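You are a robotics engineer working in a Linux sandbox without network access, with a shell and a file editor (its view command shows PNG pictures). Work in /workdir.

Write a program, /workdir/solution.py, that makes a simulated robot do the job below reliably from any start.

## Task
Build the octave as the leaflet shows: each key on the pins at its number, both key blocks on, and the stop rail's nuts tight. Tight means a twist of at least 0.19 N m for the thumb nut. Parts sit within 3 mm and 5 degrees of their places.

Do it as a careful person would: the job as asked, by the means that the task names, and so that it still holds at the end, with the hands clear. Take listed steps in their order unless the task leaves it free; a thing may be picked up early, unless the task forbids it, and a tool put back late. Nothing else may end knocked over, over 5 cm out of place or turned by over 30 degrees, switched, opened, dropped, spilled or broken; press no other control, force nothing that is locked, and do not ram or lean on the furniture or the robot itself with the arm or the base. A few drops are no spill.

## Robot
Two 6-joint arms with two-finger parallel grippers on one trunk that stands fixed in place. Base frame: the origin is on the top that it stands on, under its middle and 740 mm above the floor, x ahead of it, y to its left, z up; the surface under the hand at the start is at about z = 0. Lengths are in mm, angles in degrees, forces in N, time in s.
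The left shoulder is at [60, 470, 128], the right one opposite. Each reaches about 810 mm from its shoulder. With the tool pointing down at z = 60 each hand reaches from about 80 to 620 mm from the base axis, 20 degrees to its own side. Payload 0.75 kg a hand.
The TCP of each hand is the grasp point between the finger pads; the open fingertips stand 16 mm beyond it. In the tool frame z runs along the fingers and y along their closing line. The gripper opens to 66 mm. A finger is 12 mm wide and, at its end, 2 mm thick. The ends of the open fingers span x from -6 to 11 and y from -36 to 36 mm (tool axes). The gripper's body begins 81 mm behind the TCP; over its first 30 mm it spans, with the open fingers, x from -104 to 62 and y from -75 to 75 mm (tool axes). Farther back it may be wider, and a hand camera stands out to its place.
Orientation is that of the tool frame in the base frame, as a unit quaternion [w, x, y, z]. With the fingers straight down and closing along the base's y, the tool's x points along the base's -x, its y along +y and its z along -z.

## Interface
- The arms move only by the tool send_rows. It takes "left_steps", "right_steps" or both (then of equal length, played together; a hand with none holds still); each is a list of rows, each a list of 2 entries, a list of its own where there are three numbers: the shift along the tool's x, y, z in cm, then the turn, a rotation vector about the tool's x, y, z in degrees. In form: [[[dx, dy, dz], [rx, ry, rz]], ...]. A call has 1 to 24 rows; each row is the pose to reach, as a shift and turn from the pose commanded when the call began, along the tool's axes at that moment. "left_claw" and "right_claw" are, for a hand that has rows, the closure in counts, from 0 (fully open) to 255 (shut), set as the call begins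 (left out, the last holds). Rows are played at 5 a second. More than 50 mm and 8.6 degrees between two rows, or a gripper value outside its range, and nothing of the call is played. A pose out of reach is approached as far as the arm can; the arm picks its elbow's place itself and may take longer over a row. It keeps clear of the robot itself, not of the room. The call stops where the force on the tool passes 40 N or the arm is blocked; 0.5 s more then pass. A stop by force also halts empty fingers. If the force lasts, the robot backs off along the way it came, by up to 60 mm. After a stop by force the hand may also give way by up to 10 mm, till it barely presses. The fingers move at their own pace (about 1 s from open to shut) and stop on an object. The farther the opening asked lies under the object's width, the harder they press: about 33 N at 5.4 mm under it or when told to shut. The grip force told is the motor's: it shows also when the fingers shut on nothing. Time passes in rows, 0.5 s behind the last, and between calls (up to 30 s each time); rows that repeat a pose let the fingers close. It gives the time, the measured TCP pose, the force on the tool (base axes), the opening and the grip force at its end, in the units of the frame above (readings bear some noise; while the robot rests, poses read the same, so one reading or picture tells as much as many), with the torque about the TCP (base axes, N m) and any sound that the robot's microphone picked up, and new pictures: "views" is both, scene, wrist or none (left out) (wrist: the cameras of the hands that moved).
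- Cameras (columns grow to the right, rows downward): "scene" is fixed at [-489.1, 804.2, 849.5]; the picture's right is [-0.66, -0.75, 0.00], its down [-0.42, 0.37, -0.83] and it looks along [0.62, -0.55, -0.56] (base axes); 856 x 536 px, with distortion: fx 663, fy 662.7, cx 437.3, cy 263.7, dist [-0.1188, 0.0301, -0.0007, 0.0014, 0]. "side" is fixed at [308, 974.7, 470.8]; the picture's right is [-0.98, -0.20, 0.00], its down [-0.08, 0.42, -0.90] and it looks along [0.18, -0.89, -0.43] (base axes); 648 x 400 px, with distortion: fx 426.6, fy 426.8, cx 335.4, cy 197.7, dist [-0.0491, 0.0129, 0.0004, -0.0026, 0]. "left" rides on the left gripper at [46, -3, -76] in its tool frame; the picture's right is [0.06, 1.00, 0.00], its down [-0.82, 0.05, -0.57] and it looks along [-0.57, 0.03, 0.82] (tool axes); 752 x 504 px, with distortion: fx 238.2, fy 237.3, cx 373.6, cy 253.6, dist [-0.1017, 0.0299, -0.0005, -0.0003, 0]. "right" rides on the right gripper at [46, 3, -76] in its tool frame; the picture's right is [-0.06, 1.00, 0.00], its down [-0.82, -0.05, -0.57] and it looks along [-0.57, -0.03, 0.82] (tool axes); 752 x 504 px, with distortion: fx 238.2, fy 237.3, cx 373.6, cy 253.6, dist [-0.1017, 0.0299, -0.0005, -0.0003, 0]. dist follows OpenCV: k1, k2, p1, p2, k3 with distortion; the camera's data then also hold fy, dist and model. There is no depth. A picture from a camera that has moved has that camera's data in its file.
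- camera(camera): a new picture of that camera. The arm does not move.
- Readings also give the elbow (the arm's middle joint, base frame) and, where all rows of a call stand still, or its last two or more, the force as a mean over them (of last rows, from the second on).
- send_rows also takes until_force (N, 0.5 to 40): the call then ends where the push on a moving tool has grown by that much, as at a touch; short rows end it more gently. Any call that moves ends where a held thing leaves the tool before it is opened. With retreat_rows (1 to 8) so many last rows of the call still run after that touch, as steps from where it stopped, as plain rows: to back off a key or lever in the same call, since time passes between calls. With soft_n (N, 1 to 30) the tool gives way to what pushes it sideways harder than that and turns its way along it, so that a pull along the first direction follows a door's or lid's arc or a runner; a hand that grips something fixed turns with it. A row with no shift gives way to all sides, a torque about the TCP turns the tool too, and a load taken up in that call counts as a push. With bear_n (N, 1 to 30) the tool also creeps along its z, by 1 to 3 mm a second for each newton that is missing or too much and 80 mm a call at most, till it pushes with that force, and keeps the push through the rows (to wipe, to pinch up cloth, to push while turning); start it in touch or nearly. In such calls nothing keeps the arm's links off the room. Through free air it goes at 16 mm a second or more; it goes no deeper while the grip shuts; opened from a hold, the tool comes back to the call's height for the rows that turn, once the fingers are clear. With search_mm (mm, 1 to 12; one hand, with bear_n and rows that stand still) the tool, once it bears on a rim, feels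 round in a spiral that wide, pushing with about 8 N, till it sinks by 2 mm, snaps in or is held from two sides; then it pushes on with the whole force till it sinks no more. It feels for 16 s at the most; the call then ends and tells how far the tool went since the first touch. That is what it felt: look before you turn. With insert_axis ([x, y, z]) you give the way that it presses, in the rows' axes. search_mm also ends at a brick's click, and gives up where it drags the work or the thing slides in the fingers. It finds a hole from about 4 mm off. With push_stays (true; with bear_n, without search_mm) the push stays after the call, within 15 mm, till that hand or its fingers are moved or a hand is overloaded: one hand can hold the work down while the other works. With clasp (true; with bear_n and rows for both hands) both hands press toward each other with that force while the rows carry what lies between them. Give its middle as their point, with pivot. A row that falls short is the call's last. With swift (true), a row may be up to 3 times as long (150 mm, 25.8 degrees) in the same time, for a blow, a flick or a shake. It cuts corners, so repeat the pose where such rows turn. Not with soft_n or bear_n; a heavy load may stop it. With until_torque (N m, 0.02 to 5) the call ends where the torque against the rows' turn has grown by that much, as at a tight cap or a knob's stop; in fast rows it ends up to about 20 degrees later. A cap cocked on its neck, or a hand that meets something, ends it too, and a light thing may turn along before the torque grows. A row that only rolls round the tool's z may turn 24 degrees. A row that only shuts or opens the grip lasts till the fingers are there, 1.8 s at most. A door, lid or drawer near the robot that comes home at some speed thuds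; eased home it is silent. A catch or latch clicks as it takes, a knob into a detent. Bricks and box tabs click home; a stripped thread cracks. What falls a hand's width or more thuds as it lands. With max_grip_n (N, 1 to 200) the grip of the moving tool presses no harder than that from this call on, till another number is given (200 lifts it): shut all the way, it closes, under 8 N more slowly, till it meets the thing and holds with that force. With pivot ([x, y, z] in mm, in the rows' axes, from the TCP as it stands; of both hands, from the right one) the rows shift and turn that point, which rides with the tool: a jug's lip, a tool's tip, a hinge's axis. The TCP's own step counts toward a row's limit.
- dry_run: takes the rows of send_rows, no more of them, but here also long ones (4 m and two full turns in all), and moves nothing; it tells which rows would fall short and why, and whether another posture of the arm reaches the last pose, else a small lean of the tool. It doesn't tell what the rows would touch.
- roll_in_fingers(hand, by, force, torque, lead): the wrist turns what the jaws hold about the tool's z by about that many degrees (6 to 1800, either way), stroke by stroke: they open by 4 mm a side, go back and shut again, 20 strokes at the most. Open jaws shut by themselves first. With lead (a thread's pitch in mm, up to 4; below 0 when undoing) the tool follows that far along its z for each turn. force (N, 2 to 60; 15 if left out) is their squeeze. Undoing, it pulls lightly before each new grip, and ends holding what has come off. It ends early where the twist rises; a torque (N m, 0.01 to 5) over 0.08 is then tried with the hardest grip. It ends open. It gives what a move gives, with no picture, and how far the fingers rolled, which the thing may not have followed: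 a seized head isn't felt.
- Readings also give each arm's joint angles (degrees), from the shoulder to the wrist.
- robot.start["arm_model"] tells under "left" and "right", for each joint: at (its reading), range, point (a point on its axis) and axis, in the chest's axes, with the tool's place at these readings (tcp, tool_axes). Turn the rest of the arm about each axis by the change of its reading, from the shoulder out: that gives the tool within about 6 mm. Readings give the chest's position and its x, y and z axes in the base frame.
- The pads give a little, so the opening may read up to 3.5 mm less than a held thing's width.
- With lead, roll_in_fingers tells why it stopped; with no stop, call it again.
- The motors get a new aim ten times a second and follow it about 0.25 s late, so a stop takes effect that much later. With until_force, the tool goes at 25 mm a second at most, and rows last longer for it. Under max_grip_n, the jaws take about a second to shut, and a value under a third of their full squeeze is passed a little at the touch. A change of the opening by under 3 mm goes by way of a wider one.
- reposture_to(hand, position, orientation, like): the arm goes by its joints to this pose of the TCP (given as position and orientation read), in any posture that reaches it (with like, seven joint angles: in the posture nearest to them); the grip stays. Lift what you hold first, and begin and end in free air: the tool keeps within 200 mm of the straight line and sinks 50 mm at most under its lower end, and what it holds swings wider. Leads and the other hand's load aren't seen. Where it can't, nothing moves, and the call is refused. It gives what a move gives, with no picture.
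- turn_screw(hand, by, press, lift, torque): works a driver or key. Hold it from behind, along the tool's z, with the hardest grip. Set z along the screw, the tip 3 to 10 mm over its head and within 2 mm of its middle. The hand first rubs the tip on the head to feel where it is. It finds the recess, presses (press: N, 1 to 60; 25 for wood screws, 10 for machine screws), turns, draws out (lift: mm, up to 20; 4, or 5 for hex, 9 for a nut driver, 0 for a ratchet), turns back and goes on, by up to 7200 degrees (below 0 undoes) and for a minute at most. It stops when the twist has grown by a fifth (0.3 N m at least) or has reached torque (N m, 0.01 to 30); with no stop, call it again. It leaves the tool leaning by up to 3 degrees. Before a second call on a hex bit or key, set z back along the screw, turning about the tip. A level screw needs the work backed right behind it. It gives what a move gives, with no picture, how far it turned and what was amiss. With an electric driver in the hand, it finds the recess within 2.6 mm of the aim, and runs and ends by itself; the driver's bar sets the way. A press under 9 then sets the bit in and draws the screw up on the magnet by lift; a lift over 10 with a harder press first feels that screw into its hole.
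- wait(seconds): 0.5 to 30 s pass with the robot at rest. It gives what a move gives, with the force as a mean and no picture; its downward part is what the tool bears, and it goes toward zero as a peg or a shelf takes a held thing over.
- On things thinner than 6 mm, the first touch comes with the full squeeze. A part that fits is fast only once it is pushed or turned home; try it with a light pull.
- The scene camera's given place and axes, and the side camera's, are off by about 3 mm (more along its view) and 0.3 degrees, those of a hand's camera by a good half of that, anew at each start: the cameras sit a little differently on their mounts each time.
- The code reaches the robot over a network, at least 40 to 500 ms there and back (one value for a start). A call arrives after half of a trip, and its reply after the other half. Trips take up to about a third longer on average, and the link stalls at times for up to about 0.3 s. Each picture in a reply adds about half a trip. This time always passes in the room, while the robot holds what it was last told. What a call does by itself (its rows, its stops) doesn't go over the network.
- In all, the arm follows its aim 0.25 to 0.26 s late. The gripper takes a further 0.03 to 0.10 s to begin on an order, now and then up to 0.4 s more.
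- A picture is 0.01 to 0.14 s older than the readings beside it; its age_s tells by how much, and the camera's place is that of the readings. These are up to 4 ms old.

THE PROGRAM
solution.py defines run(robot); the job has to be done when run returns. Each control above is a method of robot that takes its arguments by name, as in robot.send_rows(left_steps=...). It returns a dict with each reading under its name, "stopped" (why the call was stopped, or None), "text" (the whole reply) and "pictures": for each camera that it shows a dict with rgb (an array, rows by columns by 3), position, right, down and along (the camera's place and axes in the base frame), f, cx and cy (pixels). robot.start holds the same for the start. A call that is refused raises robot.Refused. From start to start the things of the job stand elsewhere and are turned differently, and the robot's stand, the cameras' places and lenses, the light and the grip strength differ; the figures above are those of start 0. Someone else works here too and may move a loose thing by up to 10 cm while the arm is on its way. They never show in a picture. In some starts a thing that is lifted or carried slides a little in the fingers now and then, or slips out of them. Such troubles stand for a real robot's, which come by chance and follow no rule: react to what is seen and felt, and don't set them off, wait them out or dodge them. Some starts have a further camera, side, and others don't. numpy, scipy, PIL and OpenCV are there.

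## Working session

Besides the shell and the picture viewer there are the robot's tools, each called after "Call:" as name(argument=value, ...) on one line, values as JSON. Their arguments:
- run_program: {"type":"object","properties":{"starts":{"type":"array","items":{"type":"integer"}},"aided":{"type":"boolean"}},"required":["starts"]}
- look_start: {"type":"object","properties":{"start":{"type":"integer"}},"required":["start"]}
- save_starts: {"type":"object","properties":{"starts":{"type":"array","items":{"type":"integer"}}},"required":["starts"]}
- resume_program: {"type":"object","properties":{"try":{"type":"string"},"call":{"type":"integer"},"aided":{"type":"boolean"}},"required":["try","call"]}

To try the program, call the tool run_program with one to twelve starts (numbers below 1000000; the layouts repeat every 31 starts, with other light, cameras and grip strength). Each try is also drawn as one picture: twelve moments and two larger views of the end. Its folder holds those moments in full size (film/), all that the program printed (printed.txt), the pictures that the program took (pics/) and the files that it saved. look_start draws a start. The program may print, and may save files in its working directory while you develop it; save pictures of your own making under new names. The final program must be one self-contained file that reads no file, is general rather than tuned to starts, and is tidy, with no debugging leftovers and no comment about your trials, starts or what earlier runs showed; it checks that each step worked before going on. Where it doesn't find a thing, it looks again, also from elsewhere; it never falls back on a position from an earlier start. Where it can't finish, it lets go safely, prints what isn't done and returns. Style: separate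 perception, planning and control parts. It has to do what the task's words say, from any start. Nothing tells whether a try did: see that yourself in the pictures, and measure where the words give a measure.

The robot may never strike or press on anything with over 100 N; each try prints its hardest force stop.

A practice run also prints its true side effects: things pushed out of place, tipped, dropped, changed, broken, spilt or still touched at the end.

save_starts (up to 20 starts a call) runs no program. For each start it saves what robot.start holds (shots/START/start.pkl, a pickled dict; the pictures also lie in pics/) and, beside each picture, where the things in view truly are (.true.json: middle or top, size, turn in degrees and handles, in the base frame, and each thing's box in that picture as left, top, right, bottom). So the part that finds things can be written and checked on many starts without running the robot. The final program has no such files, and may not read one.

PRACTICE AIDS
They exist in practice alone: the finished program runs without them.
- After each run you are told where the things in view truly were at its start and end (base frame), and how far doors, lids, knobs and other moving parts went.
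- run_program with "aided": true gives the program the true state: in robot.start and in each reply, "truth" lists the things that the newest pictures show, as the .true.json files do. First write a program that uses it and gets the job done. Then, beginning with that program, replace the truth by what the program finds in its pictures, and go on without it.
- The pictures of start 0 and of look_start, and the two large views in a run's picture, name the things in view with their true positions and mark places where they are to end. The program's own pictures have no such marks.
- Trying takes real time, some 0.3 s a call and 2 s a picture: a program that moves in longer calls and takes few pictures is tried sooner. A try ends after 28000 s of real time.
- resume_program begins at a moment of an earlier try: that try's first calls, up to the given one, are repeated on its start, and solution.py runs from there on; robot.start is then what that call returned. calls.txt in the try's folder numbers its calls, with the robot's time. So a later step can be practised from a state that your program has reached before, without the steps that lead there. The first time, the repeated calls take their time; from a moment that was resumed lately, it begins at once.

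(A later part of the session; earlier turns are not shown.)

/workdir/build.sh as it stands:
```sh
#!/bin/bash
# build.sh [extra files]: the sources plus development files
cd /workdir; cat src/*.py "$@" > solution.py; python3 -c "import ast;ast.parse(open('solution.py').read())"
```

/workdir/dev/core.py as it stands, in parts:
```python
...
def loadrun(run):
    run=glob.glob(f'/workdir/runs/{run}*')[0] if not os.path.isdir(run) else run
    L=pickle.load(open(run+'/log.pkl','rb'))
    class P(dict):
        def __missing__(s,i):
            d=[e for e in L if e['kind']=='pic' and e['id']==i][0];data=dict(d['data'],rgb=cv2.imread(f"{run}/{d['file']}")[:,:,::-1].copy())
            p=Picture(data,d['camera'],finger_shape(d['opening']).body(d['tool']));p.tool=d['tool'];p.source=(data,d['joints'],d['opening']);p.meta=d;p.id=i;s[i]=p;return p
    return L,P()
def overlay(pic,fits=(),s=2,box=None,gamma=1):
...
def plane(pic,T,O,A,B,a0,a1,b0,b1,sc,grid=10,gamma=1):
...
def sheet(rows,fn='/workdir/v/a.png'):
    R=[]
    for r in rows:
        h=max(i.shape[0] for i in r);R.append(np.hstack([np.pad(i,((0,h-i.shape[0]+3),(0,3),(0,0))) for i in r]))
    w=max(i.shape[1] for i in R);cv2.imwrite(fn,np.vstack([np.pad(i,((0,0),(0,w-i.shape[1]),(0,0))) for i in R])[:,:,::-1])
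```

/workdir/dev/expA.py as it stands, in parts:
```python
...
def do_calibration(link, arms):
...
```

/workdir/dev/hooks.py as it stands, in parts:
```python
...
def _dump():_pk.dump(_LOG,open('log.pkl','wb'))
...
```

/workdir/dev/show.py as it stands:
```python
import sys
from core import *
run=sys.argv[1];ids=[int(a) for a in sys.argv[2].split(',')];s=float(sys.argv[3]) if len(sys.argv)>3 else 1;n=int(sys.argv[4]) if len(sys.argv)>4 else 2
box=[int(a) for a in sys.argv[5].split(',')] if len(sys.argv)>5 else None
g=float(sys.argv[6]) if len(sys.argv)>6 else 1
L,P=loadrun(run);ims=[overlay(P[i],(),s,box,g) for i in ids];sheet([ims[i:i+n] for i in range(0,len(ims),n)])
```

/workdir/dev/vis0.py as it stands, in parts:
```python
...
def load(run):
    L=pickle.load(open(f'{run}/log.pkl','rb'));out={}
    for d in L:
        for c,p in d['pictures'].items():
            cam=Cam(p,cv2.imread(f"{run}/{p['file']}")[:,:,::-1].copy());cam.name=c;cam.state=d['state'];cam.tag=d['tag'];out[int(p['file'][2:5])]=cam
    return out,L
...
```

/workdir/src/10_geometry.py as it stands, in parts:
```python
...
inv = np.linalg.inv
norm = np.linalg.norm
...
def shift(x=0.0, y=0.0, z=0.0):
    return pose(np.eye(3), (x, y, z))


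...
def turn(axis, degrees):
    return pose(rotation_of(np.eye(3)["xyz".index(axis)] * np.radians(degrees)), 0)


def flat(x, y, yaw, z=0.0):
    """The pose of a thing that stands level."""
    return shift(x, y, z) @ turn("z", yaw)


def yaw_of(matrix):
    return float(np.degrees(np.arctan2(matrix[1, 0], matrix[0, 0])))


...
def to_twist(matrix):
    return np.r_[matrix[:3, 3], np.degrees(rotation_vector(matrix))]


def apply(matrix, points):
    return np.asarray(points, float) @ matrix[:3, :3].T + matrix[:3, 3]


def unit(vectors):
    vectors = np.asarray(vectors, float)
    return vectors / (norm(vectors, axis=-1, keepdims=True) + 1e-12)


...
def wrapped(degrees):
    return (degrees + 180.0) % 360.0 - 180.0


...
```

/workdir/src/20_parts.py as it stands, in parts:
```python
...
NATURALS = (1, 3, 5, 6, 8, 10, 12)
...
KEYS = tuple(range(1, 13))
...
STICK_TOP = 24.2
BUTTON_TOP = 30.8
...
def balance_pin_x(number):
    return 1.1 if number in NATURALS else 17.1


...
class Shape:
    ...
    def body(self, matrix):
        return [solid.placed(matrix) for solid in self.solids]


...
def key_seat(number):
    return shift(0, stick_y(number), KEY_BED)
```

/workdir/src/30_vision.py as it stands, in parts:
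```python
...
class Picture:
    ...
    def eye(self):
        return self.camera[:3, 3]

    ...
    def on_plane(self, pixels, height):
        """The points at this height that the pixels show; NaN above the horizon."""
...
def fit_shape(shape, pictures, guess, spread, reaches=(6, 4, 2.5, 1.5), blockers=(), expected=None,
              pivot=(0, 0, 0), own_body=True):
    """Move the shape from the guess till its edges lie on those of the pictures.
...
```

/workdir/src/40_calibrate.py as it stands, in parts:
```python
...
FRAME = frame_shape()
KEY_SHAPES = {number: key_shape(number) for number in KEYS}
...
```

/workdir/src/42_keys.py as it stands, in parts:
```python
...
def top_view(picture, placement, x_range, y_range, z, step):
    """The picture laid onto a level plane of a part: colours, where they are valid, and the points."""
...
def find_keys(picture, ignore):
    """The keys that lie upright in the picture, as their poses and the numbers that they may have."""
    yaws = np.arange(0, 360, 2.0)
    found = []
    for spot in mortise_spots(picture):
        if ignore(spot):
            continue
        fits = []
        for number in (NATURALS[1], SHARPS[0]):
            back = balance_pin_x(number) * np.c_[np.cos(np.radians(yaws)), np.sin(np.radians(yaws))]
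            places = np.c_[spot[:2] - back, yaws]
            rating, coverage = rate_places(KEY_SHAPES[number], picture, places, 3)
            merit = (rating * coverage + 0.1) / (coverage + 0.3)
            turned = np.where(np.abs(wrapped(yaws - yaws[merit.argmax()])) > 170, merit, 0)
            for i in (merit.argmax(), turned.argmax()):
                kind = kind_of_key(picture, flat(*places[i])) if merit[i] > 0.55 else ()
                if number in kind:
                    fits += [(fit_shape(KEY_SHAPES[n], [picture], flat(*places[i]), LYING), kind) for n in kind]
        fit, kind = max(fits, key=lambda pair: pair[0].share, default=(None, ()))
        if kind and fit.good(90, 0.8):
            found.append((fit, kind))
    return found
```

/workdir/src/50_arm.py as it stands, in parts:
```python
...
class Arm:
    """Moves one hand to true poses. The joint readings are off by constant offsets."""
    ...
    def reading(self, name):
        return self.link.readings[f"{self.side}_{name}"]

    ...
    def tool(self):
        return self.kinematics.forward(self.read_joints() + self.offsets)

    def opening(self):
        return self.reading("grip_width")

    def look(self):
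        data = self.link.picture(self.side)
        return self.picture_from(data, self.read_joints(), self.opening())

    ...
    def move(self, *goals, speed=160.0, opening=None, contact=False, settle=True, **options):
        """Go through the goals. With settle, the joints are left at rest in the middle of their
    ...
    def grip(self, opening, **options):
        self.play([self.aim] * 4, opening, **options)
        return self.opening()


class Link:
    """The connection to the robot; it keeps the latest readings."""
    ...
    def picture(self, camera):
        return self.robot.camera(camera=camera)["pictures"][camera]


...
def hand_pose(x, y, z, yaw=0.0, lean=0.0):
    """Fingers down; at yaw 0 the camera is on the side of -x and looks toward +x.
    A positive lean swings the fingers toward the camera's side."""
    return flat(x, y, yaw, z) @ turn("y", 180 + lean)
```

View /workdir/v/a.png

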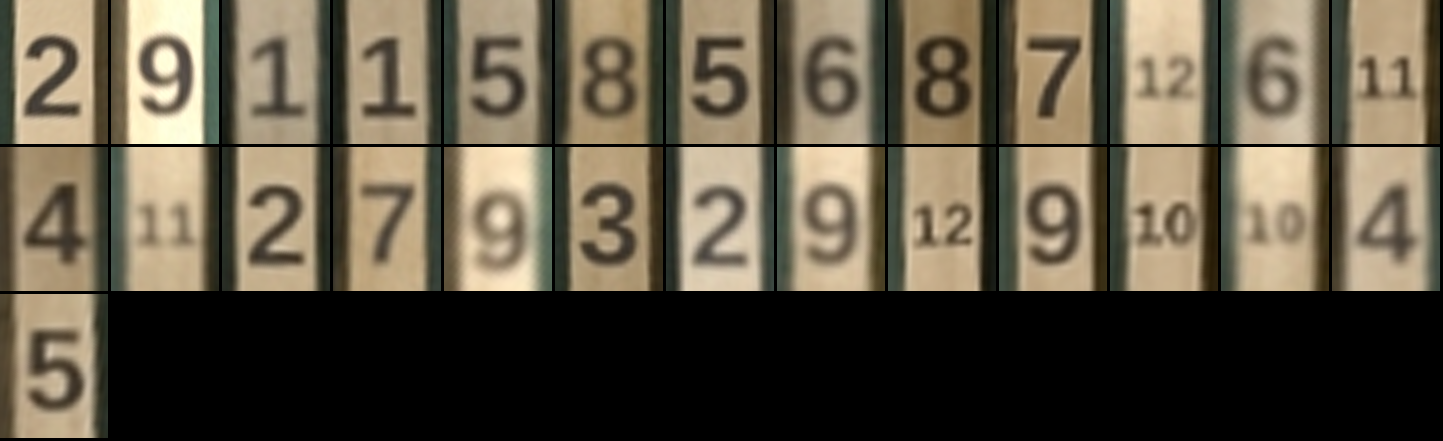

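```bash
cd /workdir; sed -i 's/fit.good(90, 0.8)/fit.good(90, 0.86)/' src/42_keys.py; cat >> src/42_keys.py <<'EOF'


# Pen strokes of the printed digits, in mm from a digit's middle.
DIGIT_STROKES = {
    "0": [(0, 5.7, -2.4, 4.6, -3.3, 0, -2.4, -4.6, 0, -5.7, 2.4, -4.6, 3.3, 0, 2.4, 4.6, 0, 5.7)],
    "1": [(-3, 3.8, 0.4, 5.7, 0.4, -5.6), (-3.2, -5.7, 3.9, -5.7)],
    "2": [(-3.3, 3.4, -2, 5.3, 0, 5.8, 2.2, 5.2, 3.1, 3, 2, 0.7, -2, -2.8, -3.4, -5.6, 3.7, -5.6)],
    "3": [(-3.2, 3.6, -2, 5.4, 0.3, 5.8, 2.8, 4.6, 3, 2.3, 1.5, 0.5, -0.8, 0.2),
          (1.5, 0.2, 3.4, -2, 3, -4.6, 0.5, -5.8, -2.2, -5.4, -3.5, -3.5)],
    "4": [(2, -5.8, 2, 5.7, 1.3, 5.7, -3.9, -2.8, 4.1, -2.8)],
    "5": [(3.1, 5.6, -2.6, 5.6, -3, 0, 0, 1.3, 2.5, 0.5, 3.5, -2, 2.6, -5, 0, -5.8, -2.2, -5.3, -3.3, -3.8)],
    "6": [(3, 4.3, 1.7, 5.6, -0.5, 5.7, -2.7, 3.8, -3.3, 0, -2.8, -4, -1, -5.7, 1.5, -5.6, 3.2, -3.6,
           3.2, -0.8, 1.5, 1.1, -1, 1, -3, -0.8)],
    "7": [(-3.6, 5.6, 3.4, 5.6, 0.4, 0.3, -0.9, -5.8)],
    "8": [(0, 0.3, -2.8, 1.6, -2.9, 4.4, 0, 5.8, 2.9, 4.4, 2.8, 1.6, 0, 0.3,
           -3.1, -1.2, -3.2, -4.4, 0, -5.9, 3.2, -4.4, 3.1, -1.2, 0, 0.3)],
    "9": [(-3, -4.3, -1.7, -5.6, 0.5, -5.7, 2.7, -3.8, 3.3, 0, 2.8, 4, 1, 5.7, -1.5, 5.6, -3.2, 3.6,
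           -3.2, 0.8, -1.5, -1.1, 1, -1, 3, 0.8)],
}
LABEL_X, LABEL_STEP = 59.2, 0.25


def label_pattern(number, blur):
    """A key's printed number, dark on light, 17 mm high and 10.5 mm wide."""
    text = str(number)
    scale = 1.0 if len(text) == 1 else 0.52
    ink = np.zeros((68 * 4, 42 * 4), np.uint8)
    for i, digit in enumerate(text):
        for stroke in DIGIT_STROKES[digit]:
            points = (np.reshape(stroke, (-1, 2)) + (10.7 * (i - (len(text) - 1) / 2), 0)) * (scale, -scale)
            pixels = points * 4 / LABEL_STEP + np.array(ink.shape[::-1]) / 2
            cv2.polylines(ink, [np.round(pixels).astype(np.int32)], False, 255, round(8.8 * scale / LABEL_STEP))
    small = cv2.resize(ink, (42, 68), interpolation=cv2.INTER_AREA).astype(np.float32)
    return -cv2.GaussianBlur(small, (0, 0), blur / LABEL_STEP)


LABELS = {number: [label_pattern(number, blur) for blur in (0.4, 0.7, 1.0)] for number in KEYS}


def read_label(picture, key):
    """How well the number on a key matches each of the twelve (-1 to 1), and how much the view is worth."""
    colours, valid, _ = top_view(picture, key, (LABEL_X - 9.9, LABEL_X + 10), (-5.85, 5.9), STICK_TOP, LABEL_STEP)
    sight = picture.eye - apply(key, (LABEL_X, 0, STICK_TOP))
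    if not valid.all():
        return np.zeros(len(KEYS)), 0.0
    patch = np.ascontiguousarray((colours @ np.float32([0.5, 0.4, 0.1]))[::-1, ::-1])
    matches = [max(cv2.matchTemplate(patch, pattern, cv2.TM_CCOEFF_NORMED).max() for pattern in LABELS[number])
               for number in KEYS]
    return np.array(matches), (250 / norm(sight)) ** 4 * (unit(sight) @ key[:3, 2]) ** 3
EOF
cat > dev/a4.py <<'EOF'
from core import *
R={r:loadrun(r)[1] for r in ('006_start2','006_start12')}
for run,i,T,d in pickle.load(open('dev/keys1.pkl','rb')):
    m,w=read_label(R[run][i],T);o=np.argsort(-m)
    print(o[:3]+1,m[o[:3]],round(w,2),end=' | ')
EOF
python3 dev/a4.py
```

```text
[2 3 9] [0.97 0.69 0.59] 0.58 | [9 8 3] [0.94 0.78 0.72] 0.56 | [1 2 7] [0.98 0.61 0.57] 0.95 | [1 2 3] [0.98 0.62 0.59] 0.96 | [5 6 8] [0.95 0.83 0.74] 0.92 | [8 6 3] [0.92 0.84 0.83] 0.91 | [5 6 8] [0.97 0.84 0.75] 0.88 | [6 8 5] [0.94 0.85 0.85] 0.86 | [8 3 6] [0.9  0.82 0.81] 0.89 | [7 2 3] [0.92 0.69 0.5 ] 0.87 | [12 11 10] [0.93 0.86 0.83] 0.86 | [6 8 5] [0.94 0.84 0.83] 0.36 | [11 12 10] [0.95 0.8  0.69] 0.85 | [4 8 3] [0.93 0.59 0.57] 0.81 | [11 12 10] [0.93 0.83 0.74] 0.83 | [2 3 8] [0.97 0.71 0.61] 0.83 | [7 2 1] [0.95 0.71 0.52] 0.83 | [9 8 6] [0.95 0.81 0.74] 0.35 | [3 8 9] [0.96 0.79 0.73] 0.79 | [2 3 8] [0.97 0.72 0.61] 0.72 | [9 8 3] [0.95 0.81 0.76] 0.75 | [12 11 10] [0.93 0.79 0.78] 0.73 | [9 8 3] [0.96 0.79 0.74] 0.71 | [10 12 11] [0.94 0.81 0.76] 0.68 | [10 12 11] [0.91 0.87 0.85] 0.67 | [ 4  8 11] [0.95 0.61 0.6 ] 0.61 | [5 6 8] [0.96 0.84 0.76] 0.62 | 
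```

```bash
cd /workdir; cat > dev/a5.py <<'EOF'
from core import *
L,P=loadrun('006_start2');L2,Q=loadrun('006_start12')
B=flat(232+4,508-8,4-90);B2=flat(356,540,-72-90)
r1=[plane(P[19],B,(0,0,48),(1,0,0),(0,1,0),-95,95,-45,45,4,20,.5),plane(P[16],B,(0,0,48),(1,0,0),(0,1,0),-95,95,-45,45,4,20,.5)]
r2=[plane(Q[i],B2,(0,0,48),(1,0,0),(0,1,0),-95,95,-45,45,4,20,.5) for i in (16,19)]
r3=[overlay(Q[21],(),3,(590,0,752,150),.5),overlay(P[21],(),3,(420,0,752,150),.5)]
r4=[overlay(P[22],(),2,(376,0,752,250),.5),overlay(P[25],(),2,(276,0,652,250),.5)]
sheet([r1,r2,r3,r4])
EOF
python3 dev/a5.py
```

```text
(no output)
```

View /workdir/v/a.png

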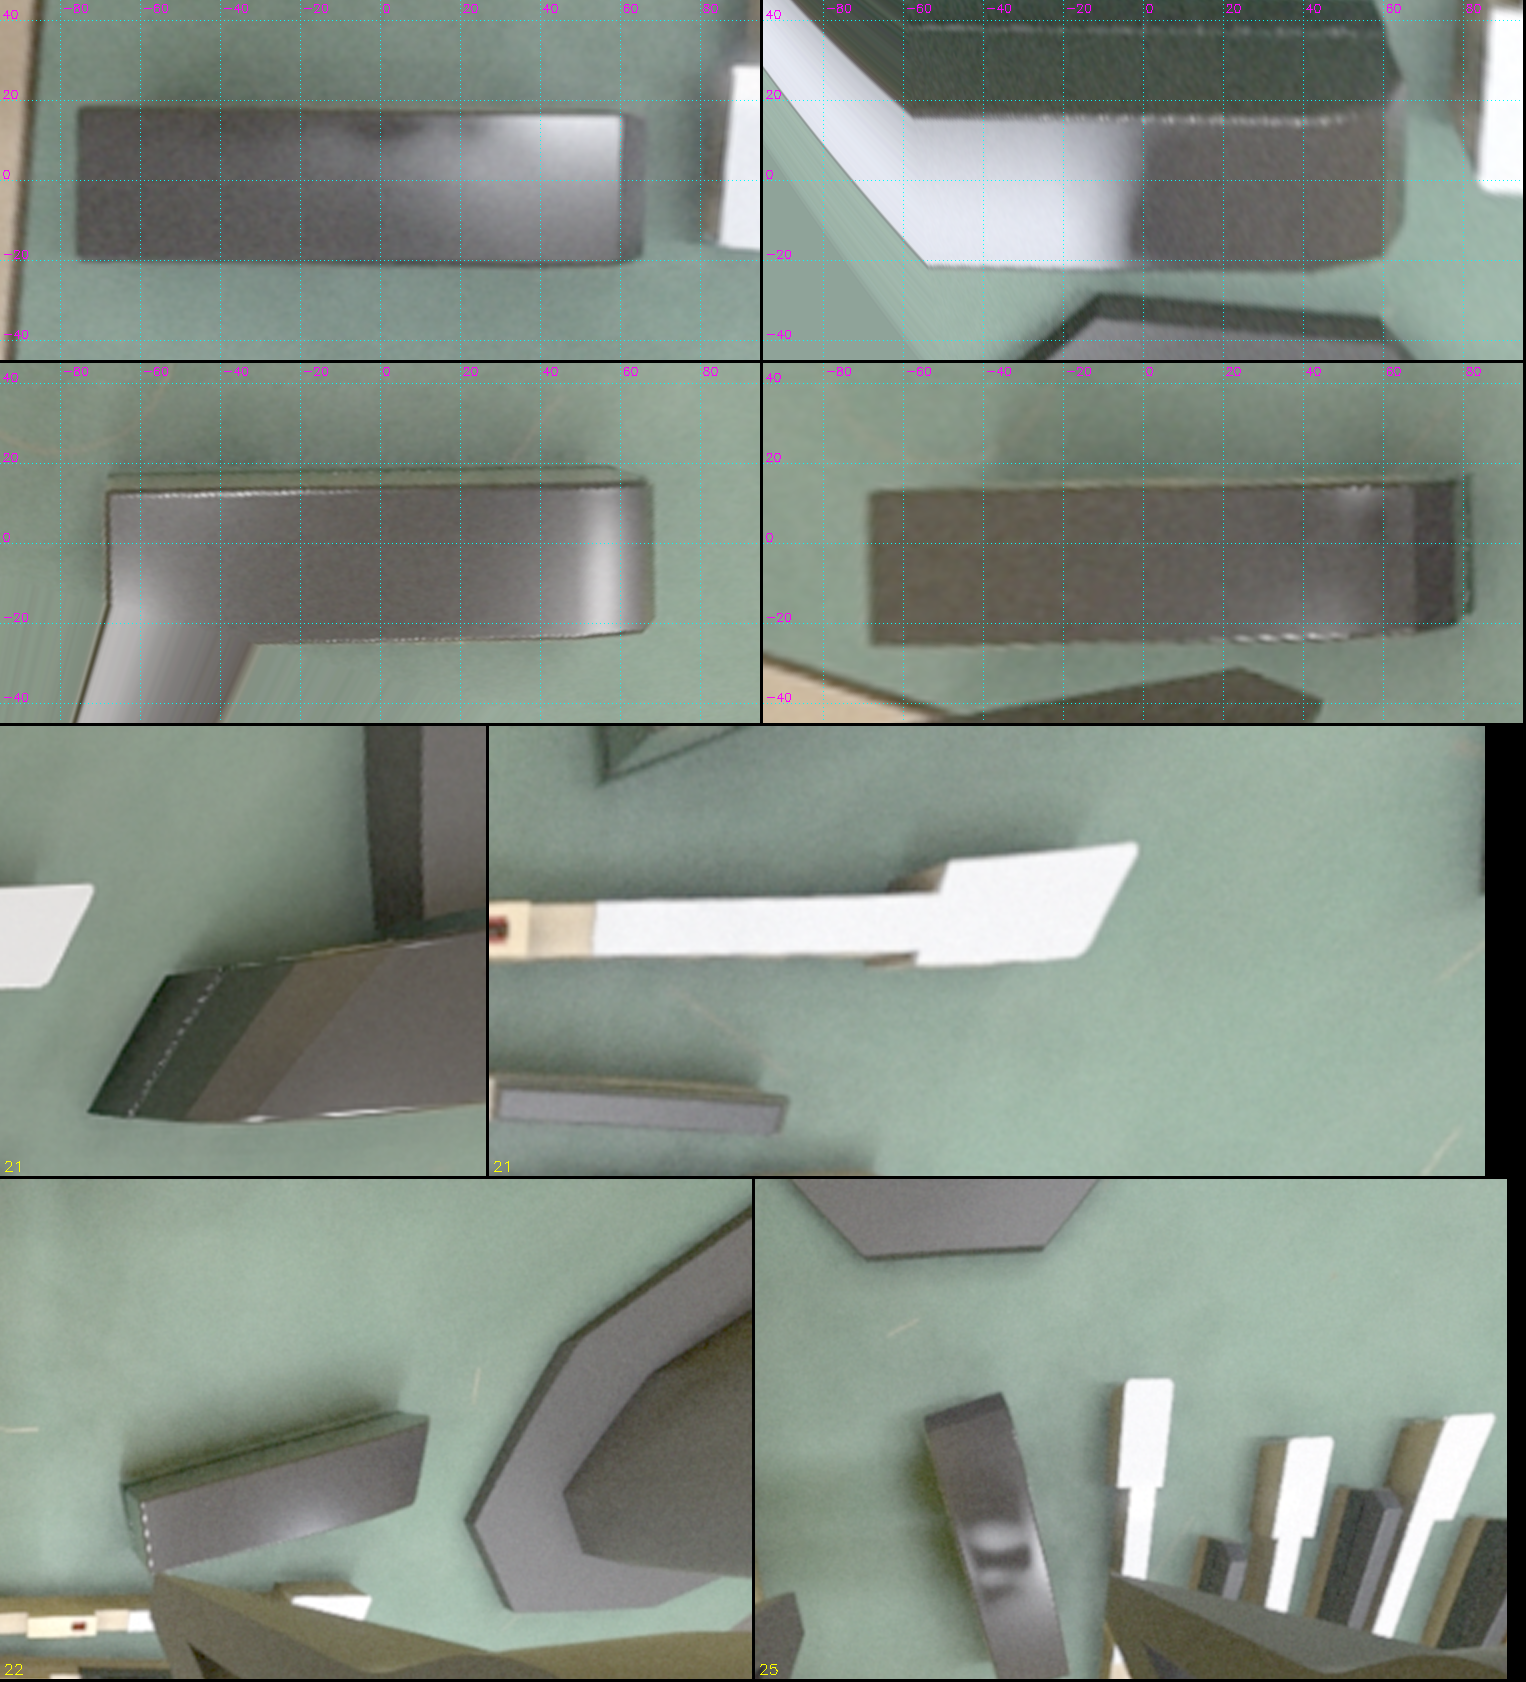

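```bash
cd /workdir; cat > dev/a6.py <<'EOF'
from core import *
L,P=loadrun('006_start2');L2,Q=loadrun('006_start12')
I=np.eye(4)
r1=[plane(Q[i],flat(341,-462,0),(0,0,8),(1,0,0),(0,1,0),-22,22,-22,22,8,5) for i in (22,24,25)]+[plane(Q[23],flat(517,-440,0),(0,0,8),(1,0,0),(0,1,0),-22,22,-22,22,8,5)]
R=flat(474+3,499-7,19)
r2=[plane(P[i],R,(0,0,12),(1,0,0),(0,1,0),-130,130,-20,20,5.5,10) for i in (16,18,17)]
sheet([r1]+[[r] for r in r2])
print(P[21].on_plane([[933-755,482-333]],8),P[21].eye)
EOF
python3 dev/a6.py
```

```text
[[ 647.51 -334.16    8.  ]] [ 427.86 -365.92  276.65]
```

View /workdir/v/a.png

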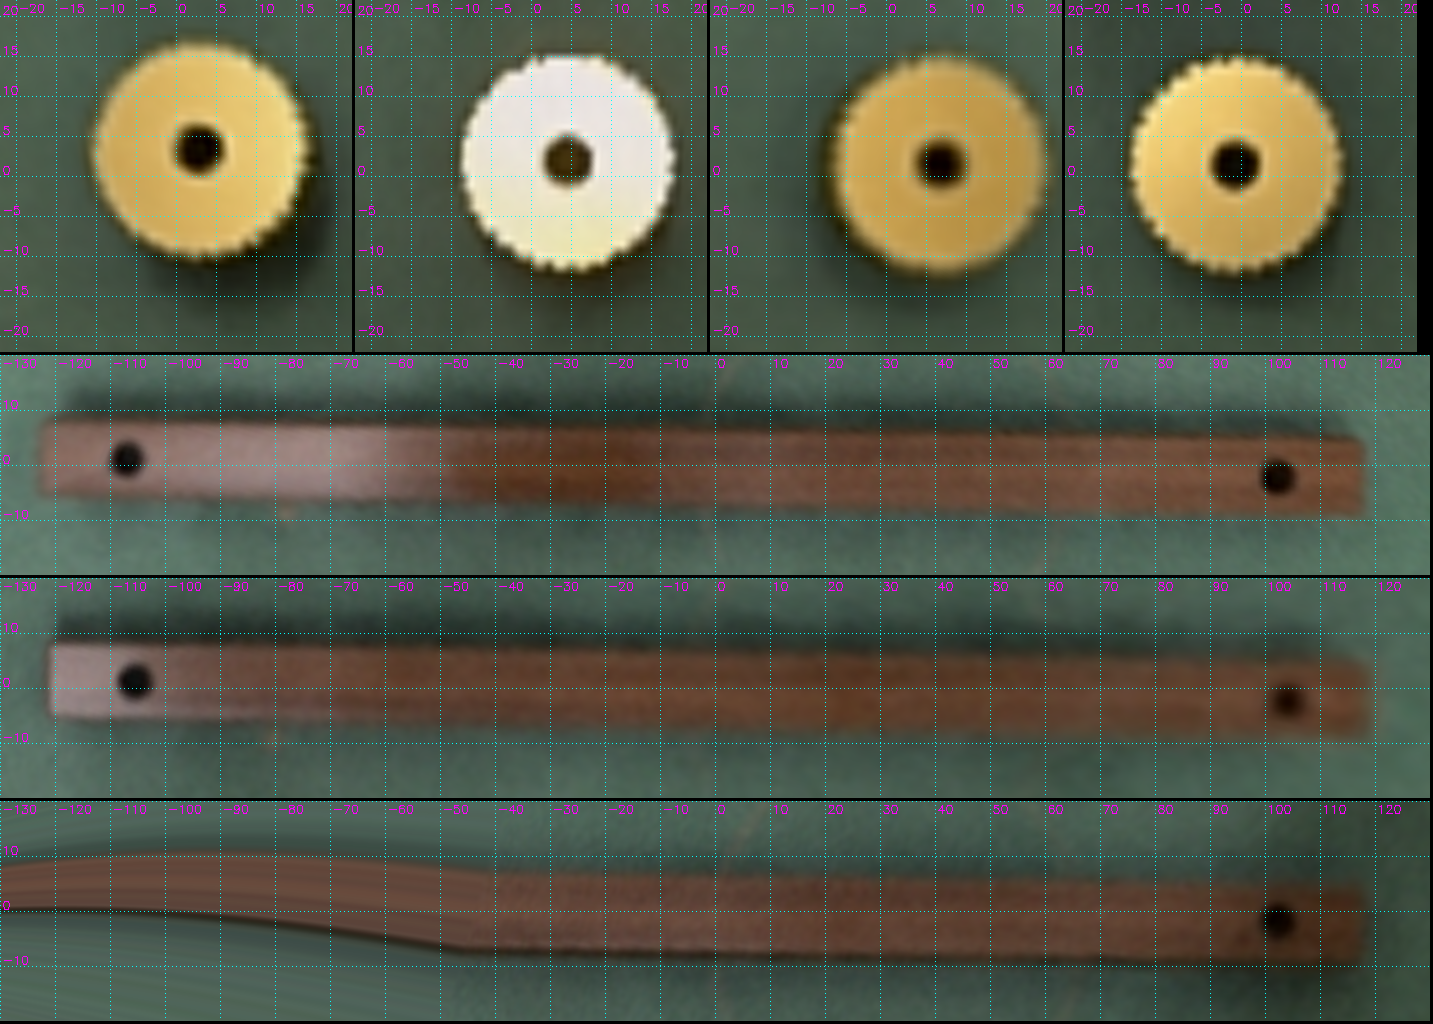

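```bash
cd /workdir; sed -i '/^def run/,$d' dev/expA.py; cat > dev/expB.py <<'EOF'

def grasp_pose(x, z, yaw, lean):
    return hand_pose(x, 0, z, yaw, lean) @ shift(-2.5, 0, -16)

def truth(link, near):
    T = link.readings.get('truth') or []
    if isinstance(T, dict): T = T.get('things', [])
    return min(T, key=lambda t: norm(np.array(t['centre'][:2]) - near[:2]), default=None)

def run(robot):
    link = Link(robot); arms = [Arm(link, 'left'), Arm(link, 'right')]; arm = arms[0]
    try:
        frame = do_calibration(link, arms[:1])
        ko = lambda p: (np.abs(apply(inv(frame), p)[:2]) < (174, 126)).all()
        keys = {}
        for y in (170, 320):
            arm.move(hand_pose(430, y, 200, -90)); p = arm.look()
            for f, kind in find_keys(p, ko):
                m, w = read_label(p, f.pose); n = max(kind, key=lambda n: m[n - 1])
                if w > keys.get(n, (0, 0))[1]: keys[n] = (f.pose, w)
        print({n: to_twist(k[0])[[0, 1, 5]] for n, k in keys.items()})
        for g in [hand_pose(320, 500, 130, 180, 0), hand_pose(315, 500, 75, 180, -25), hand_pose(235, 440, 140, 90, 0), hand_pose(232, 520, 130, 90, 10), hand_pose(474, 505, 90, 109, 10)]:
            try: arm.move(g); print('closeup', arm.look().id)
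            except Trouble as e: print(e)
        arm.move(hand_pose(400, 400, 200, -90))
        for n in (1, 2, 3):
            shape = KEY_SHAPES[n]; key = keys[n][0]
            u = 3 if n in NATURALS else 20
            G = grasp_pose(u, BUTTON_TOP - 8, 180, 10)
            arm.move(shift(z=100) @ key @ G, opening=34)
            for h in (60, 25):
                arm.move(shift(z=h) @ key @ G); p = arm.look()
                f = fit_shape(shape, [p], key, (10, 10, 2, .5, .5, 5)); print(n, p.id, 'hover', f.seen, round(f.share, 2), to_twist(inv(key) @ f.pose)); key = f.pose
            arm.move(key @ G, speed=50)
            print('grip', arm.grip(0), arm.reading('gripper_force'), to_twist(inv(key @ G) @ arm.tool()))
            arm.move(shift(z=85) @ key @ G, speed=100); p = arm.look()
            f = fit_shape(shape, [p], p.tool @ inv(G), (3, 2, 3, 2, 5, 2), pivot=(u, 0, 23)); held = inv(p.tool) @ f.pose
            print(p.id, 'held', f.seen, round(f.share, 2), to_twist(G @ held), arm.opening())
            if abs(wrapped(yaw_of(key))) > 90:
                arm.move(flat(330, 330, 180, 110) @ G, flat(330, 330, -90, 110) @ G, flat(330, 330, 0, 110) @ G)
            px = balance_pin_x(n)
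            def above(h, pitch): return shift(z=h) @ key_seat(n) @ shift(px) @ turn('y', -pitch) @ shift(-px)
            arm.move(frame @ above(62, 0) @ inv(held))
            seated = [s for m in range(1, n) for s in KEY_SHAPES[m].body(frame @ key_seat(m))]
            def observe(target, tag):
                nonlocal held, frame
                p = arm.look()
                f = fit_shape(shape, [p], p.tool @ held, (1, .7, 1, 1, 2, .7), (4, 2.5, 1.5), pivot=(u, 0, 23)); held = inv(p.tool) @ f.pose
                ff = fit_shape(FRAME, [p], frame, (3, 3, 2, .4, .4, 1), blockers=seated + shape.body(f.pose)); frame = ff.pose
                e = to_twist(inv(frame @ target) @ f.pose)
                print(p.id, tag, f.seen, round(f.share, 2), ff.seen, round(ff.share, 2), 'err', e, 'held', to_twist(G @ held), 'F', arm.reading('ft_force'))
                return e
            observe(above(62, 0), 'high')
            for i in range(5):
                arm.move(frame @ above(41, 0) @ inv(held), speed=50)
                e = observe(above(41, 0), 'hover')
                if abs(e[0]) < .6 and abs(e[1]) < .5 and abs(e[5]) < .15: break
            for h, pitch in ((30, 0), (18, 1), (9, 2)):
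                print(arm.move(frame @ above(h, pitch) @ inv(held), speed=25, contact=True))
                observe(above(h, pitch), f'down {h}')
            arm.grip(18); print('opened', arm.opening())
            def seat_check():
                p = arm.look()
                ff = fit_shape(FRAME, [p], frame, (3, 3, 2, .4, .4, 1), blockers=seated + shape.body(frame @ key_seat(n)))
                f = max((fit_shape(shape, [p], ff.pose @ above(h, 0), (2, 2, 6, 1, 3, 1)) for h in (0, 5, 10)), key=lambda f: f.share)
                print(p.id, 'seat', f.seen, round(f.share, 2), to_twist(inv(ff.pose @ key_seat(n)) @ f.pose))
            seat_check()
            arm.move(shift(z=70) @ arm.tool()); arm.grip(66); seat_check()
    finally:
        _dump()
EOF
./build.sh dev/hooks.py dev/expA.py dev/expB.py
```

```text
(no output)
```

Call:
run_program(starts=[2], aided=true)

```text
start 2: the program ran to its end; ended at 241 s after 110 calls; force stops 0; side effects: none; picture: runs/007_start2/film.png
truly, at the start (base frame, mm): octave frame middle [382.0, -2.0, 41.0], turned -88.0 degrees; loose natural key middle [374.0, 169.0, 19.0], turned -89.0 degrees; loose sharp key middle [308.0, 215.0, 19.0], turned -90.0 degrees; loose natural key middle [384.0, 258.0, 19.0], turned 90.0 degrees; loose sharp key middle [453.0, 304.0, 19.0], turned -89.0 degrees; loose natural key middle [385.0, 354.0, 19.0], turned -92.0 degrees; loose natural key middle [388.0, 401.0, 19.0], turned -90.0 degrees; loose sharp key middle [430.0, -160.0, 19.0], turned -88.0 degrees; loose natural key middle [405.0, -216.0, 19.0], turned -90.0 degrees; loose sharp key middle [412.0, -249.0, 19.0], turned -90.0 degrees; loose natural key middle [413.0, -288.0, 19.0], turned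 -88.0 degrees; loose sharp key middle [438.0, -335.0, 19.0], turned -94.0 degrees; loose natural key middle [387.0, -380.0, 19.0], turned -90.0 degrees; key block middle [232.0, 508.0, 24.0], turned 4.0 degrees; key block middle [301.0, -451.0, 24.0], turned -76.0 degrees; key stop rail middle [474.0, 499.0, 6.0], turned 19.0 degrees
truly, at the end (base frame, mm): octave frame middle [382.0, -2.0, 41.0], turned -88.0 degrees; loose natural key middle [374.0, 169.0, 19.0], turned -89.0 degrees; loose sharp key middle [395.0, 60.0, 50.0], turned -88.0 degrees; loose natural key middle [370.0, 45.0, 50.0], turned -88.0 degrees; loose sharp key middle [453.0, 304.0, 19.0], turned -89.0 degrees; loose natural key middle [368.0, 69.0, 50.0], turned -88.0 degrees; loose natural key middle [388.0, 401.0, 19.0], turned -90.0 degrees; loose sharp key middle [430.0, -160.0, 19.0], turned -88.0 degrees; loose natural key middle [405.0, -216.0, 19.0], turned -90.0 degrees; loose sharp key middle [412.0, -249.0, 19.0], turned -90.0 degrees; loose natural key middle [413.0, -288.0, 19.0], turned -88.0 degrees; loose sharp key middle [438.0, -335.0, 19.0], turned -94.0 degrees; loose natural key middle [387.0, -380.0, 19.0], turned -90.0 degrees; key block middle [232.0, 508.0, 24.0], turned 4.0 degrees; key block middle [301.0, -451.0, 24.0], turned -76.0 degrees; key stop rail middle [474.0, 499.0, 6.0], turned 19.0 degrees
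1 -1.24 -0.48  0.32 -0.06] F [0.7, -0.7, -2.1]
None
20 down 18 170 0.95 321 0.82 err [ 0.19 -0.07 -0.34  0.18  0.02  0.08] held [-0.19 -0.27 -1.23 -0.41  0.32 -0.04] F [1.4, -2.7, -0.4]
None
21 down 9 170 0.97 303 0.8 err [-0.5   0.11 -0.05  0.01  0.02  0.16] held [-0.16 -0.25 -1.11 -0.39  0.28 -0.03] F [-0.5, 2.2, -3.2]
opened 18.2
22 seat 184 0.99 [-0.27  0.01 -0.52 -0.15  0.16  0.04]
23 seat 202 1.0 [-0.16 -0.11 -0.02 -0.1  -0.03  0.08]
2 24 hover 165 0.9 [ 0.34  1.   -0.28  0.05 -0.44  0.04]
2 25 hover 156 0.88 [ 0.32 -0.45  0.22 -0.   -0.26 -0.01]
grip 12.2 31.8 [ 0.77  0.02 -0.74 -0.12  0.2  -0.25]
26 held 138 0.74 [-0.74  0.11 -1.19  0.25  0.59 -0.13] 12.2
27 high 139 0.7 340 0.79 err [-1.29  1.19  0.13  0.05  0.47 -0.19] held [-1.04  0.07 -1.61  0.21  0.93 -0.16] F [-6.8, 7.7, -5.8]
28 hover 139 0.76 310 0.81 err [ 0.22  0.23 -1.82 -0.03  0.24  0.14] held [-1.01  0.03 -1.51  0.06  1.06 -0.15] F [-3.8, 6.3, -5.9]
None
29 down 30 138 0.87 293 0.79 err [ 0.06 -0.51  0.18  0.09 -0.05  0.17] held [-1.07 -0.01 -1.65  0.09  0.99 -0.11] F [-0.8, 1.5, -2.2]
None
30 down 18 138 0.88 262 0.81 err [-0.57  0.13 -0.17  0.1   0.04  0.23] held [-1.   -0.01 -1.47  0.07  1.14 -0.1 ] F [-4.6, 7.0, -5.2]
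None
31 down 9 138 0.89 228 0.78 err [ 0.39  0.06  0.25  0.2  -0.44 -0.01] held [-0.63  0.14 -0.98  0.28  0.76 -0.06] F [-2.0, 2.5, -2.7]
opened 18.2
32 seat 154 0.92 [ 0.58  0.06 -0.26  0.2  -0.39  0.  ]
33 seat 175 0.93 [ 0.17 -0.36 -1.42  0.03 -0.27  0.1 ]
3 34 hover 195 1.0 [-1.24 -0.36  0.51  0.05 -0.06 -0.01]
3 35 hover 187 0.99 [ 0.13  0.   -0.11  0.08 -0.06 -0.09]
grip 12.2 32.2 [ 0.    0.37 -0.44 -0.   -0.06  0.02]
36 held 169 0.93 [-0.54  0.12 -0.85  0.31  0.22  0.13] 12.2
37 high 169 0.95 331 0.79 err [ 0.99  0.56  0.37 -0.05  0.09 -0.  ] held [-0.67  0.03 -1.14  0.19  0.33  0.06] F [1.3, -1.4, 0.4]
38 hover 169 0.95 300 0.78 err [ 0.01 -0.09 -1.03  0.1  -0.14  0.12] held [-0.69 -0.02 -1.17  0.11  0.37  0.08] F [-3.9, 6.2, -4.5]
None
39 down 30 169 0.96 293 0.76 err [ 0.1  -0.43  0.61 -0.05  0.02  0.05] held [-0.71 -0.04 -1.16  0.04  0.39  0.06] F [2.4, -1.6, -1.4]
None
40 down 18 169 0.95 288 0.76 err [ 0.1  -0.26  1.22  0.09 -0.04 -0.09] held [-0.56  0.07 -0.92  0.21  0.32  0.08] F [1.0, -1.6, -0.1]
None
41 down 9 169 0.99 284 0.79 err [ 0.09 -0.05 -0.   -0.12  0.15  0.12] held [-0.57  0.05 -0.96  0.21  0.33  0.08] F [-0.7, -1.1, -0.3]
opened 18.2
42 seat 184 0.98 [ 0.15 -0.17 -0.17 -0.13  0.02  0.11]
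43 seat 203 1.0 [-0.2  -0.31 -1.3   0.1   0.35  0.03]
```

```bash
cd /workdir; sed -n 8,28p runs/007_start2/printed.txt | cut -c1-200; python3 dev/show.py 007_start2 28,31,33,38,41,43 1 2
```

```text
frame [382.37  -2.05   0.     0.     0.     2.09] mis [0.27 0.19 0.1  0.16 0.15 0.12 0.16]
left [-0.    0.02 -0.22  0.03  0.1  -0.16] [-0.05  0.28  0.65 -0.13  0.01  0.  ]
{3: array([ 372.94,  256.96, -179.69]), 2: array([293.16, 213.85,   0.19]), 6: array([385.37, 173.1 ,   1.16]), 1: array([396.29, 357.23,  -2.27]), 4: array([438.78, 303.04,   1.16]), 5: array([398.68
the left hand cannot reach [320. 500. 130.]
the left hand cannot reach [315. 500.  75.]
closeup 9
closeup 10
closeup 11
1 12 hover 194 1.0 [ 0.51  0.21  0.76 -0.   -0.11 -0.07]
1 13 hover 188 1.0 [-0.03  0.45 -0.43 -0.07  0.07  0.08]
grip 12.2 32.4 [ 0.02 -0.23 -0.22  0.38 -0.09 -0.03]
14 held 170 0.92 [-0.17 -0.27 -0.98 -0.45  0.21 -0.1 ] 12.2
15 high 170 0.89 369 0.81 err [-0.01 -0.07 -0.8  -0.02  0.25  0.07] held [-0.28 -0.36 -1.29 -0.59  0.33 -0.1 ] F [0.2, -0.5, -2.0]
16 hover 170 0.88 340 0.8 err [-0.21 -0.57 -0.15 -0.14  0.03  0.02] held [-0.31 -0.4  -1.39 -0.68  0.35 -0.09] F [-0.8, 1.0, -2.5]
17 hover 170 0.9 339 0.78 err [-0.11 -0.7   0.26 -0.23 -0.03  0.06] held [-0.31 -0.41 -1.34 -0.7   0.34 -0.07] F [2.5, -4.1, -1.1]
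18 hover 170 0.89 341 0.79 err [-0.23  0.44  0.42  0.05  0.18 -0.08] held [-0.27 -0.36 -1.3  -0.6   0.33 -0.07] F [1.3, -2.1, -0.9]
None
19 down 30 170 0.91 333 0.81 err [-0.56 -0.05 -0.13  0.19  0.04 -0.04] held [-0.23 -0.31 -1.24 -0.48  0.32 -0.06] F [0.7, -0.7, -2.1]
None
20 down 18 170 0.95 321 0.82 err [ 0.19 -0.07 -0.34  0.18  0.02  0.08] held [-0.19 -0.27 -1.23 -0.41  0.32 -0.04] F [1.4, -2.7, -0.4]
None
```

View /workdir/v/a.png

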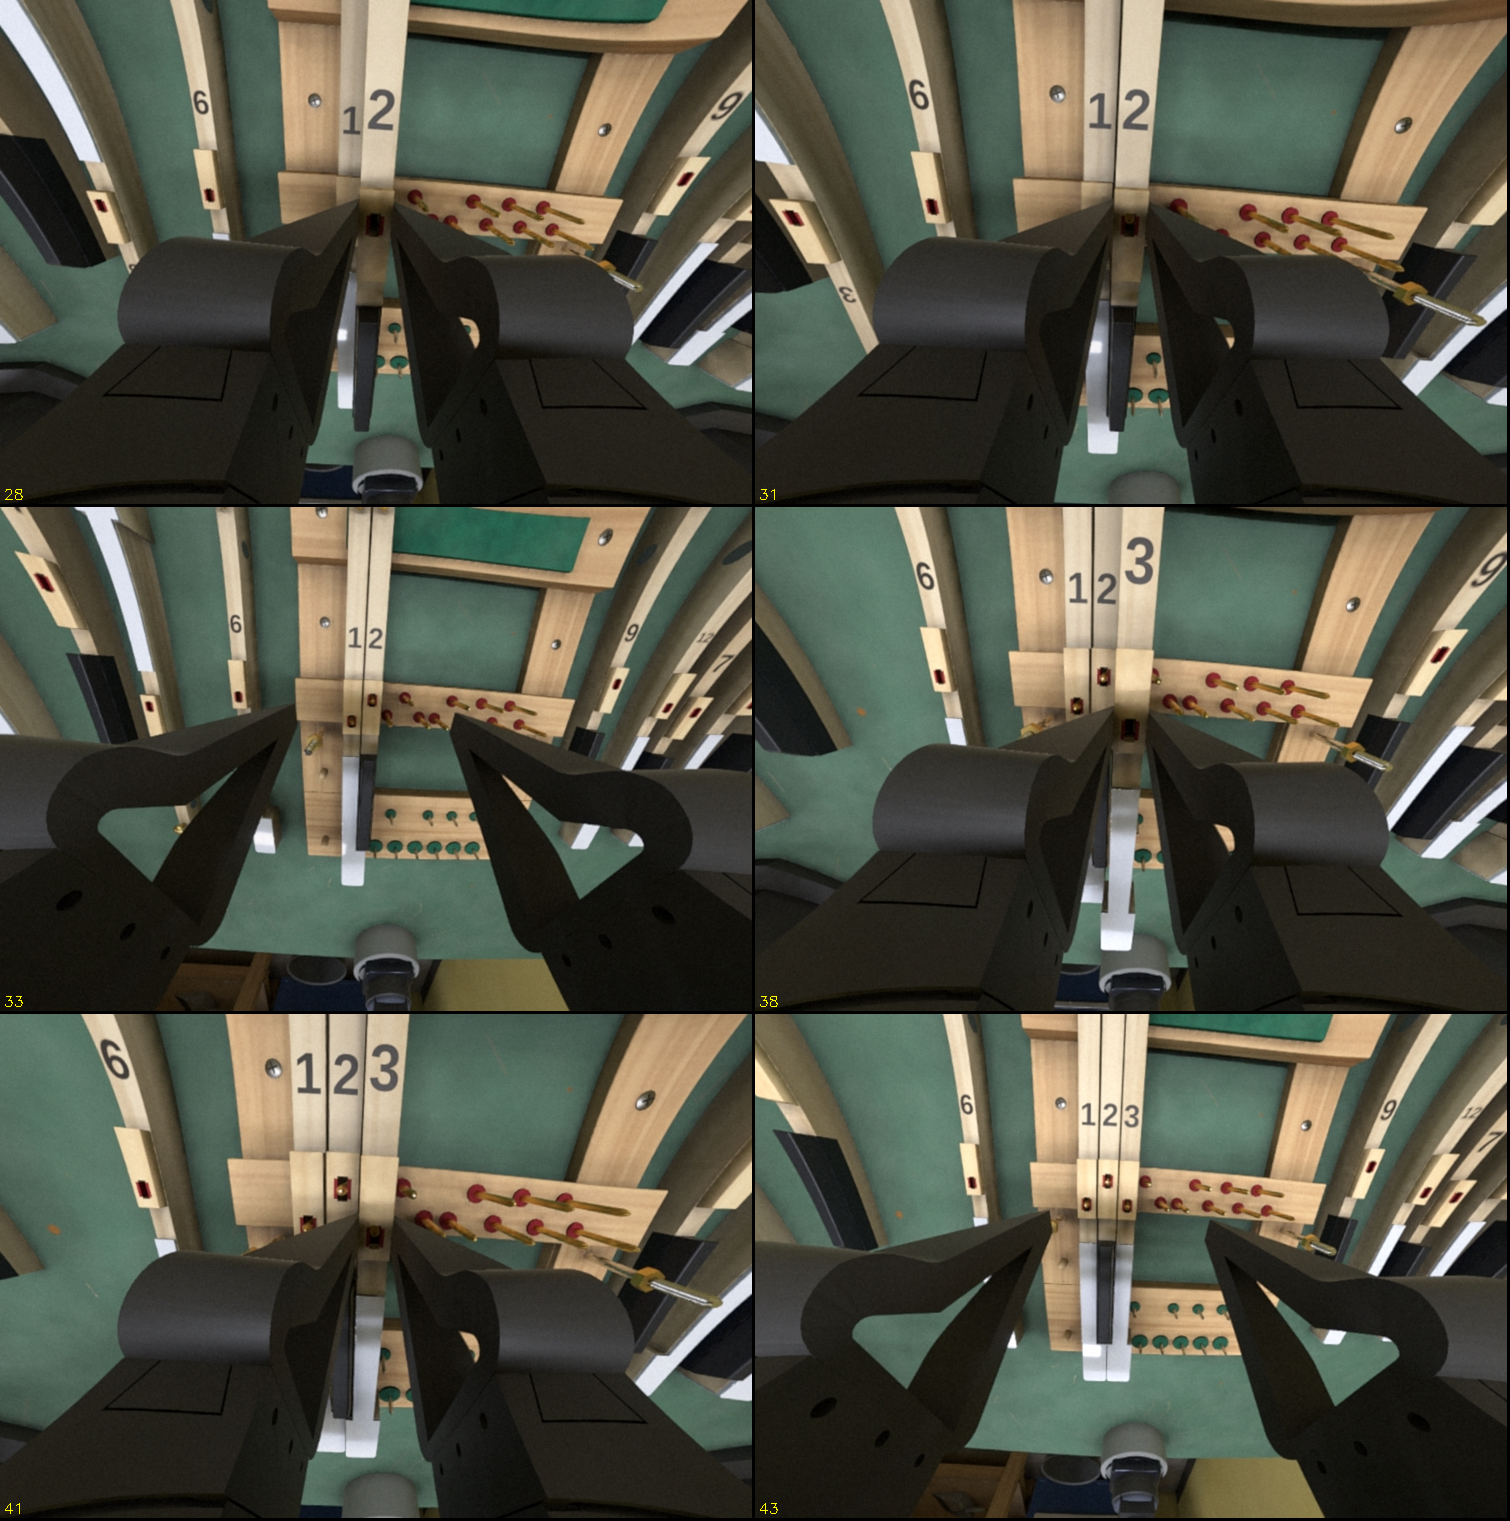

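```bash
cd /workdir; python3 - <<'EOF'
import pickle,os
r='runs/007_start2/';L=pickle.load(open(r+'log.pkl','rb'));t0=os.path.getmtime(r+'solution.py')
print([(e['id'],round(e['t']),round(os.path.getmtime(r+e['file'])-t0)) for e in L if e['kind']=='pic'])
import time;print(time.ctime(t0))
EOF
python3 dev/show.py 007_start2 9,10,11 1 2 0,0,752,504 0.6
```

```text
[(0, 4, 7), (1, 8, 13), (2, 14, 22), (3, 22, 33), (4, 28, 42), (5, 35, 52), (6, 41, 62), (7, 52, 75), (8, 56, 82), (9, 68, 97), (10, 71, 102), (11, 75, 108), (12, 93, 126), (13, 96, 131), (14, 104, 142), (15, 109, 151), (16, 112, 156), (17, 114, 162), (18, 117, 166), (19, 120, 172), (20, 123, 178), (21, 126, 183), (22, 129, 187), (23, 134, 195), (24, 140, 202), (25, 143, 206), (26, 151, 216), (27, 156, 222), (28, 158, 228), (29, 161, 233), (30, 164, 239), (31, 167, 246), (32, 170, 250), (33, 175, 256), (34, 187, 268), (35, 189, 272), (36, 198, 283), (37, 219, 313), (38, 222, 319), (39, 225, 324), (40, 228, 330), (41, 231, 338), (42, 234, 342), (43, 240, 349)]
Wed Dec 23 08:37:30 2026
```

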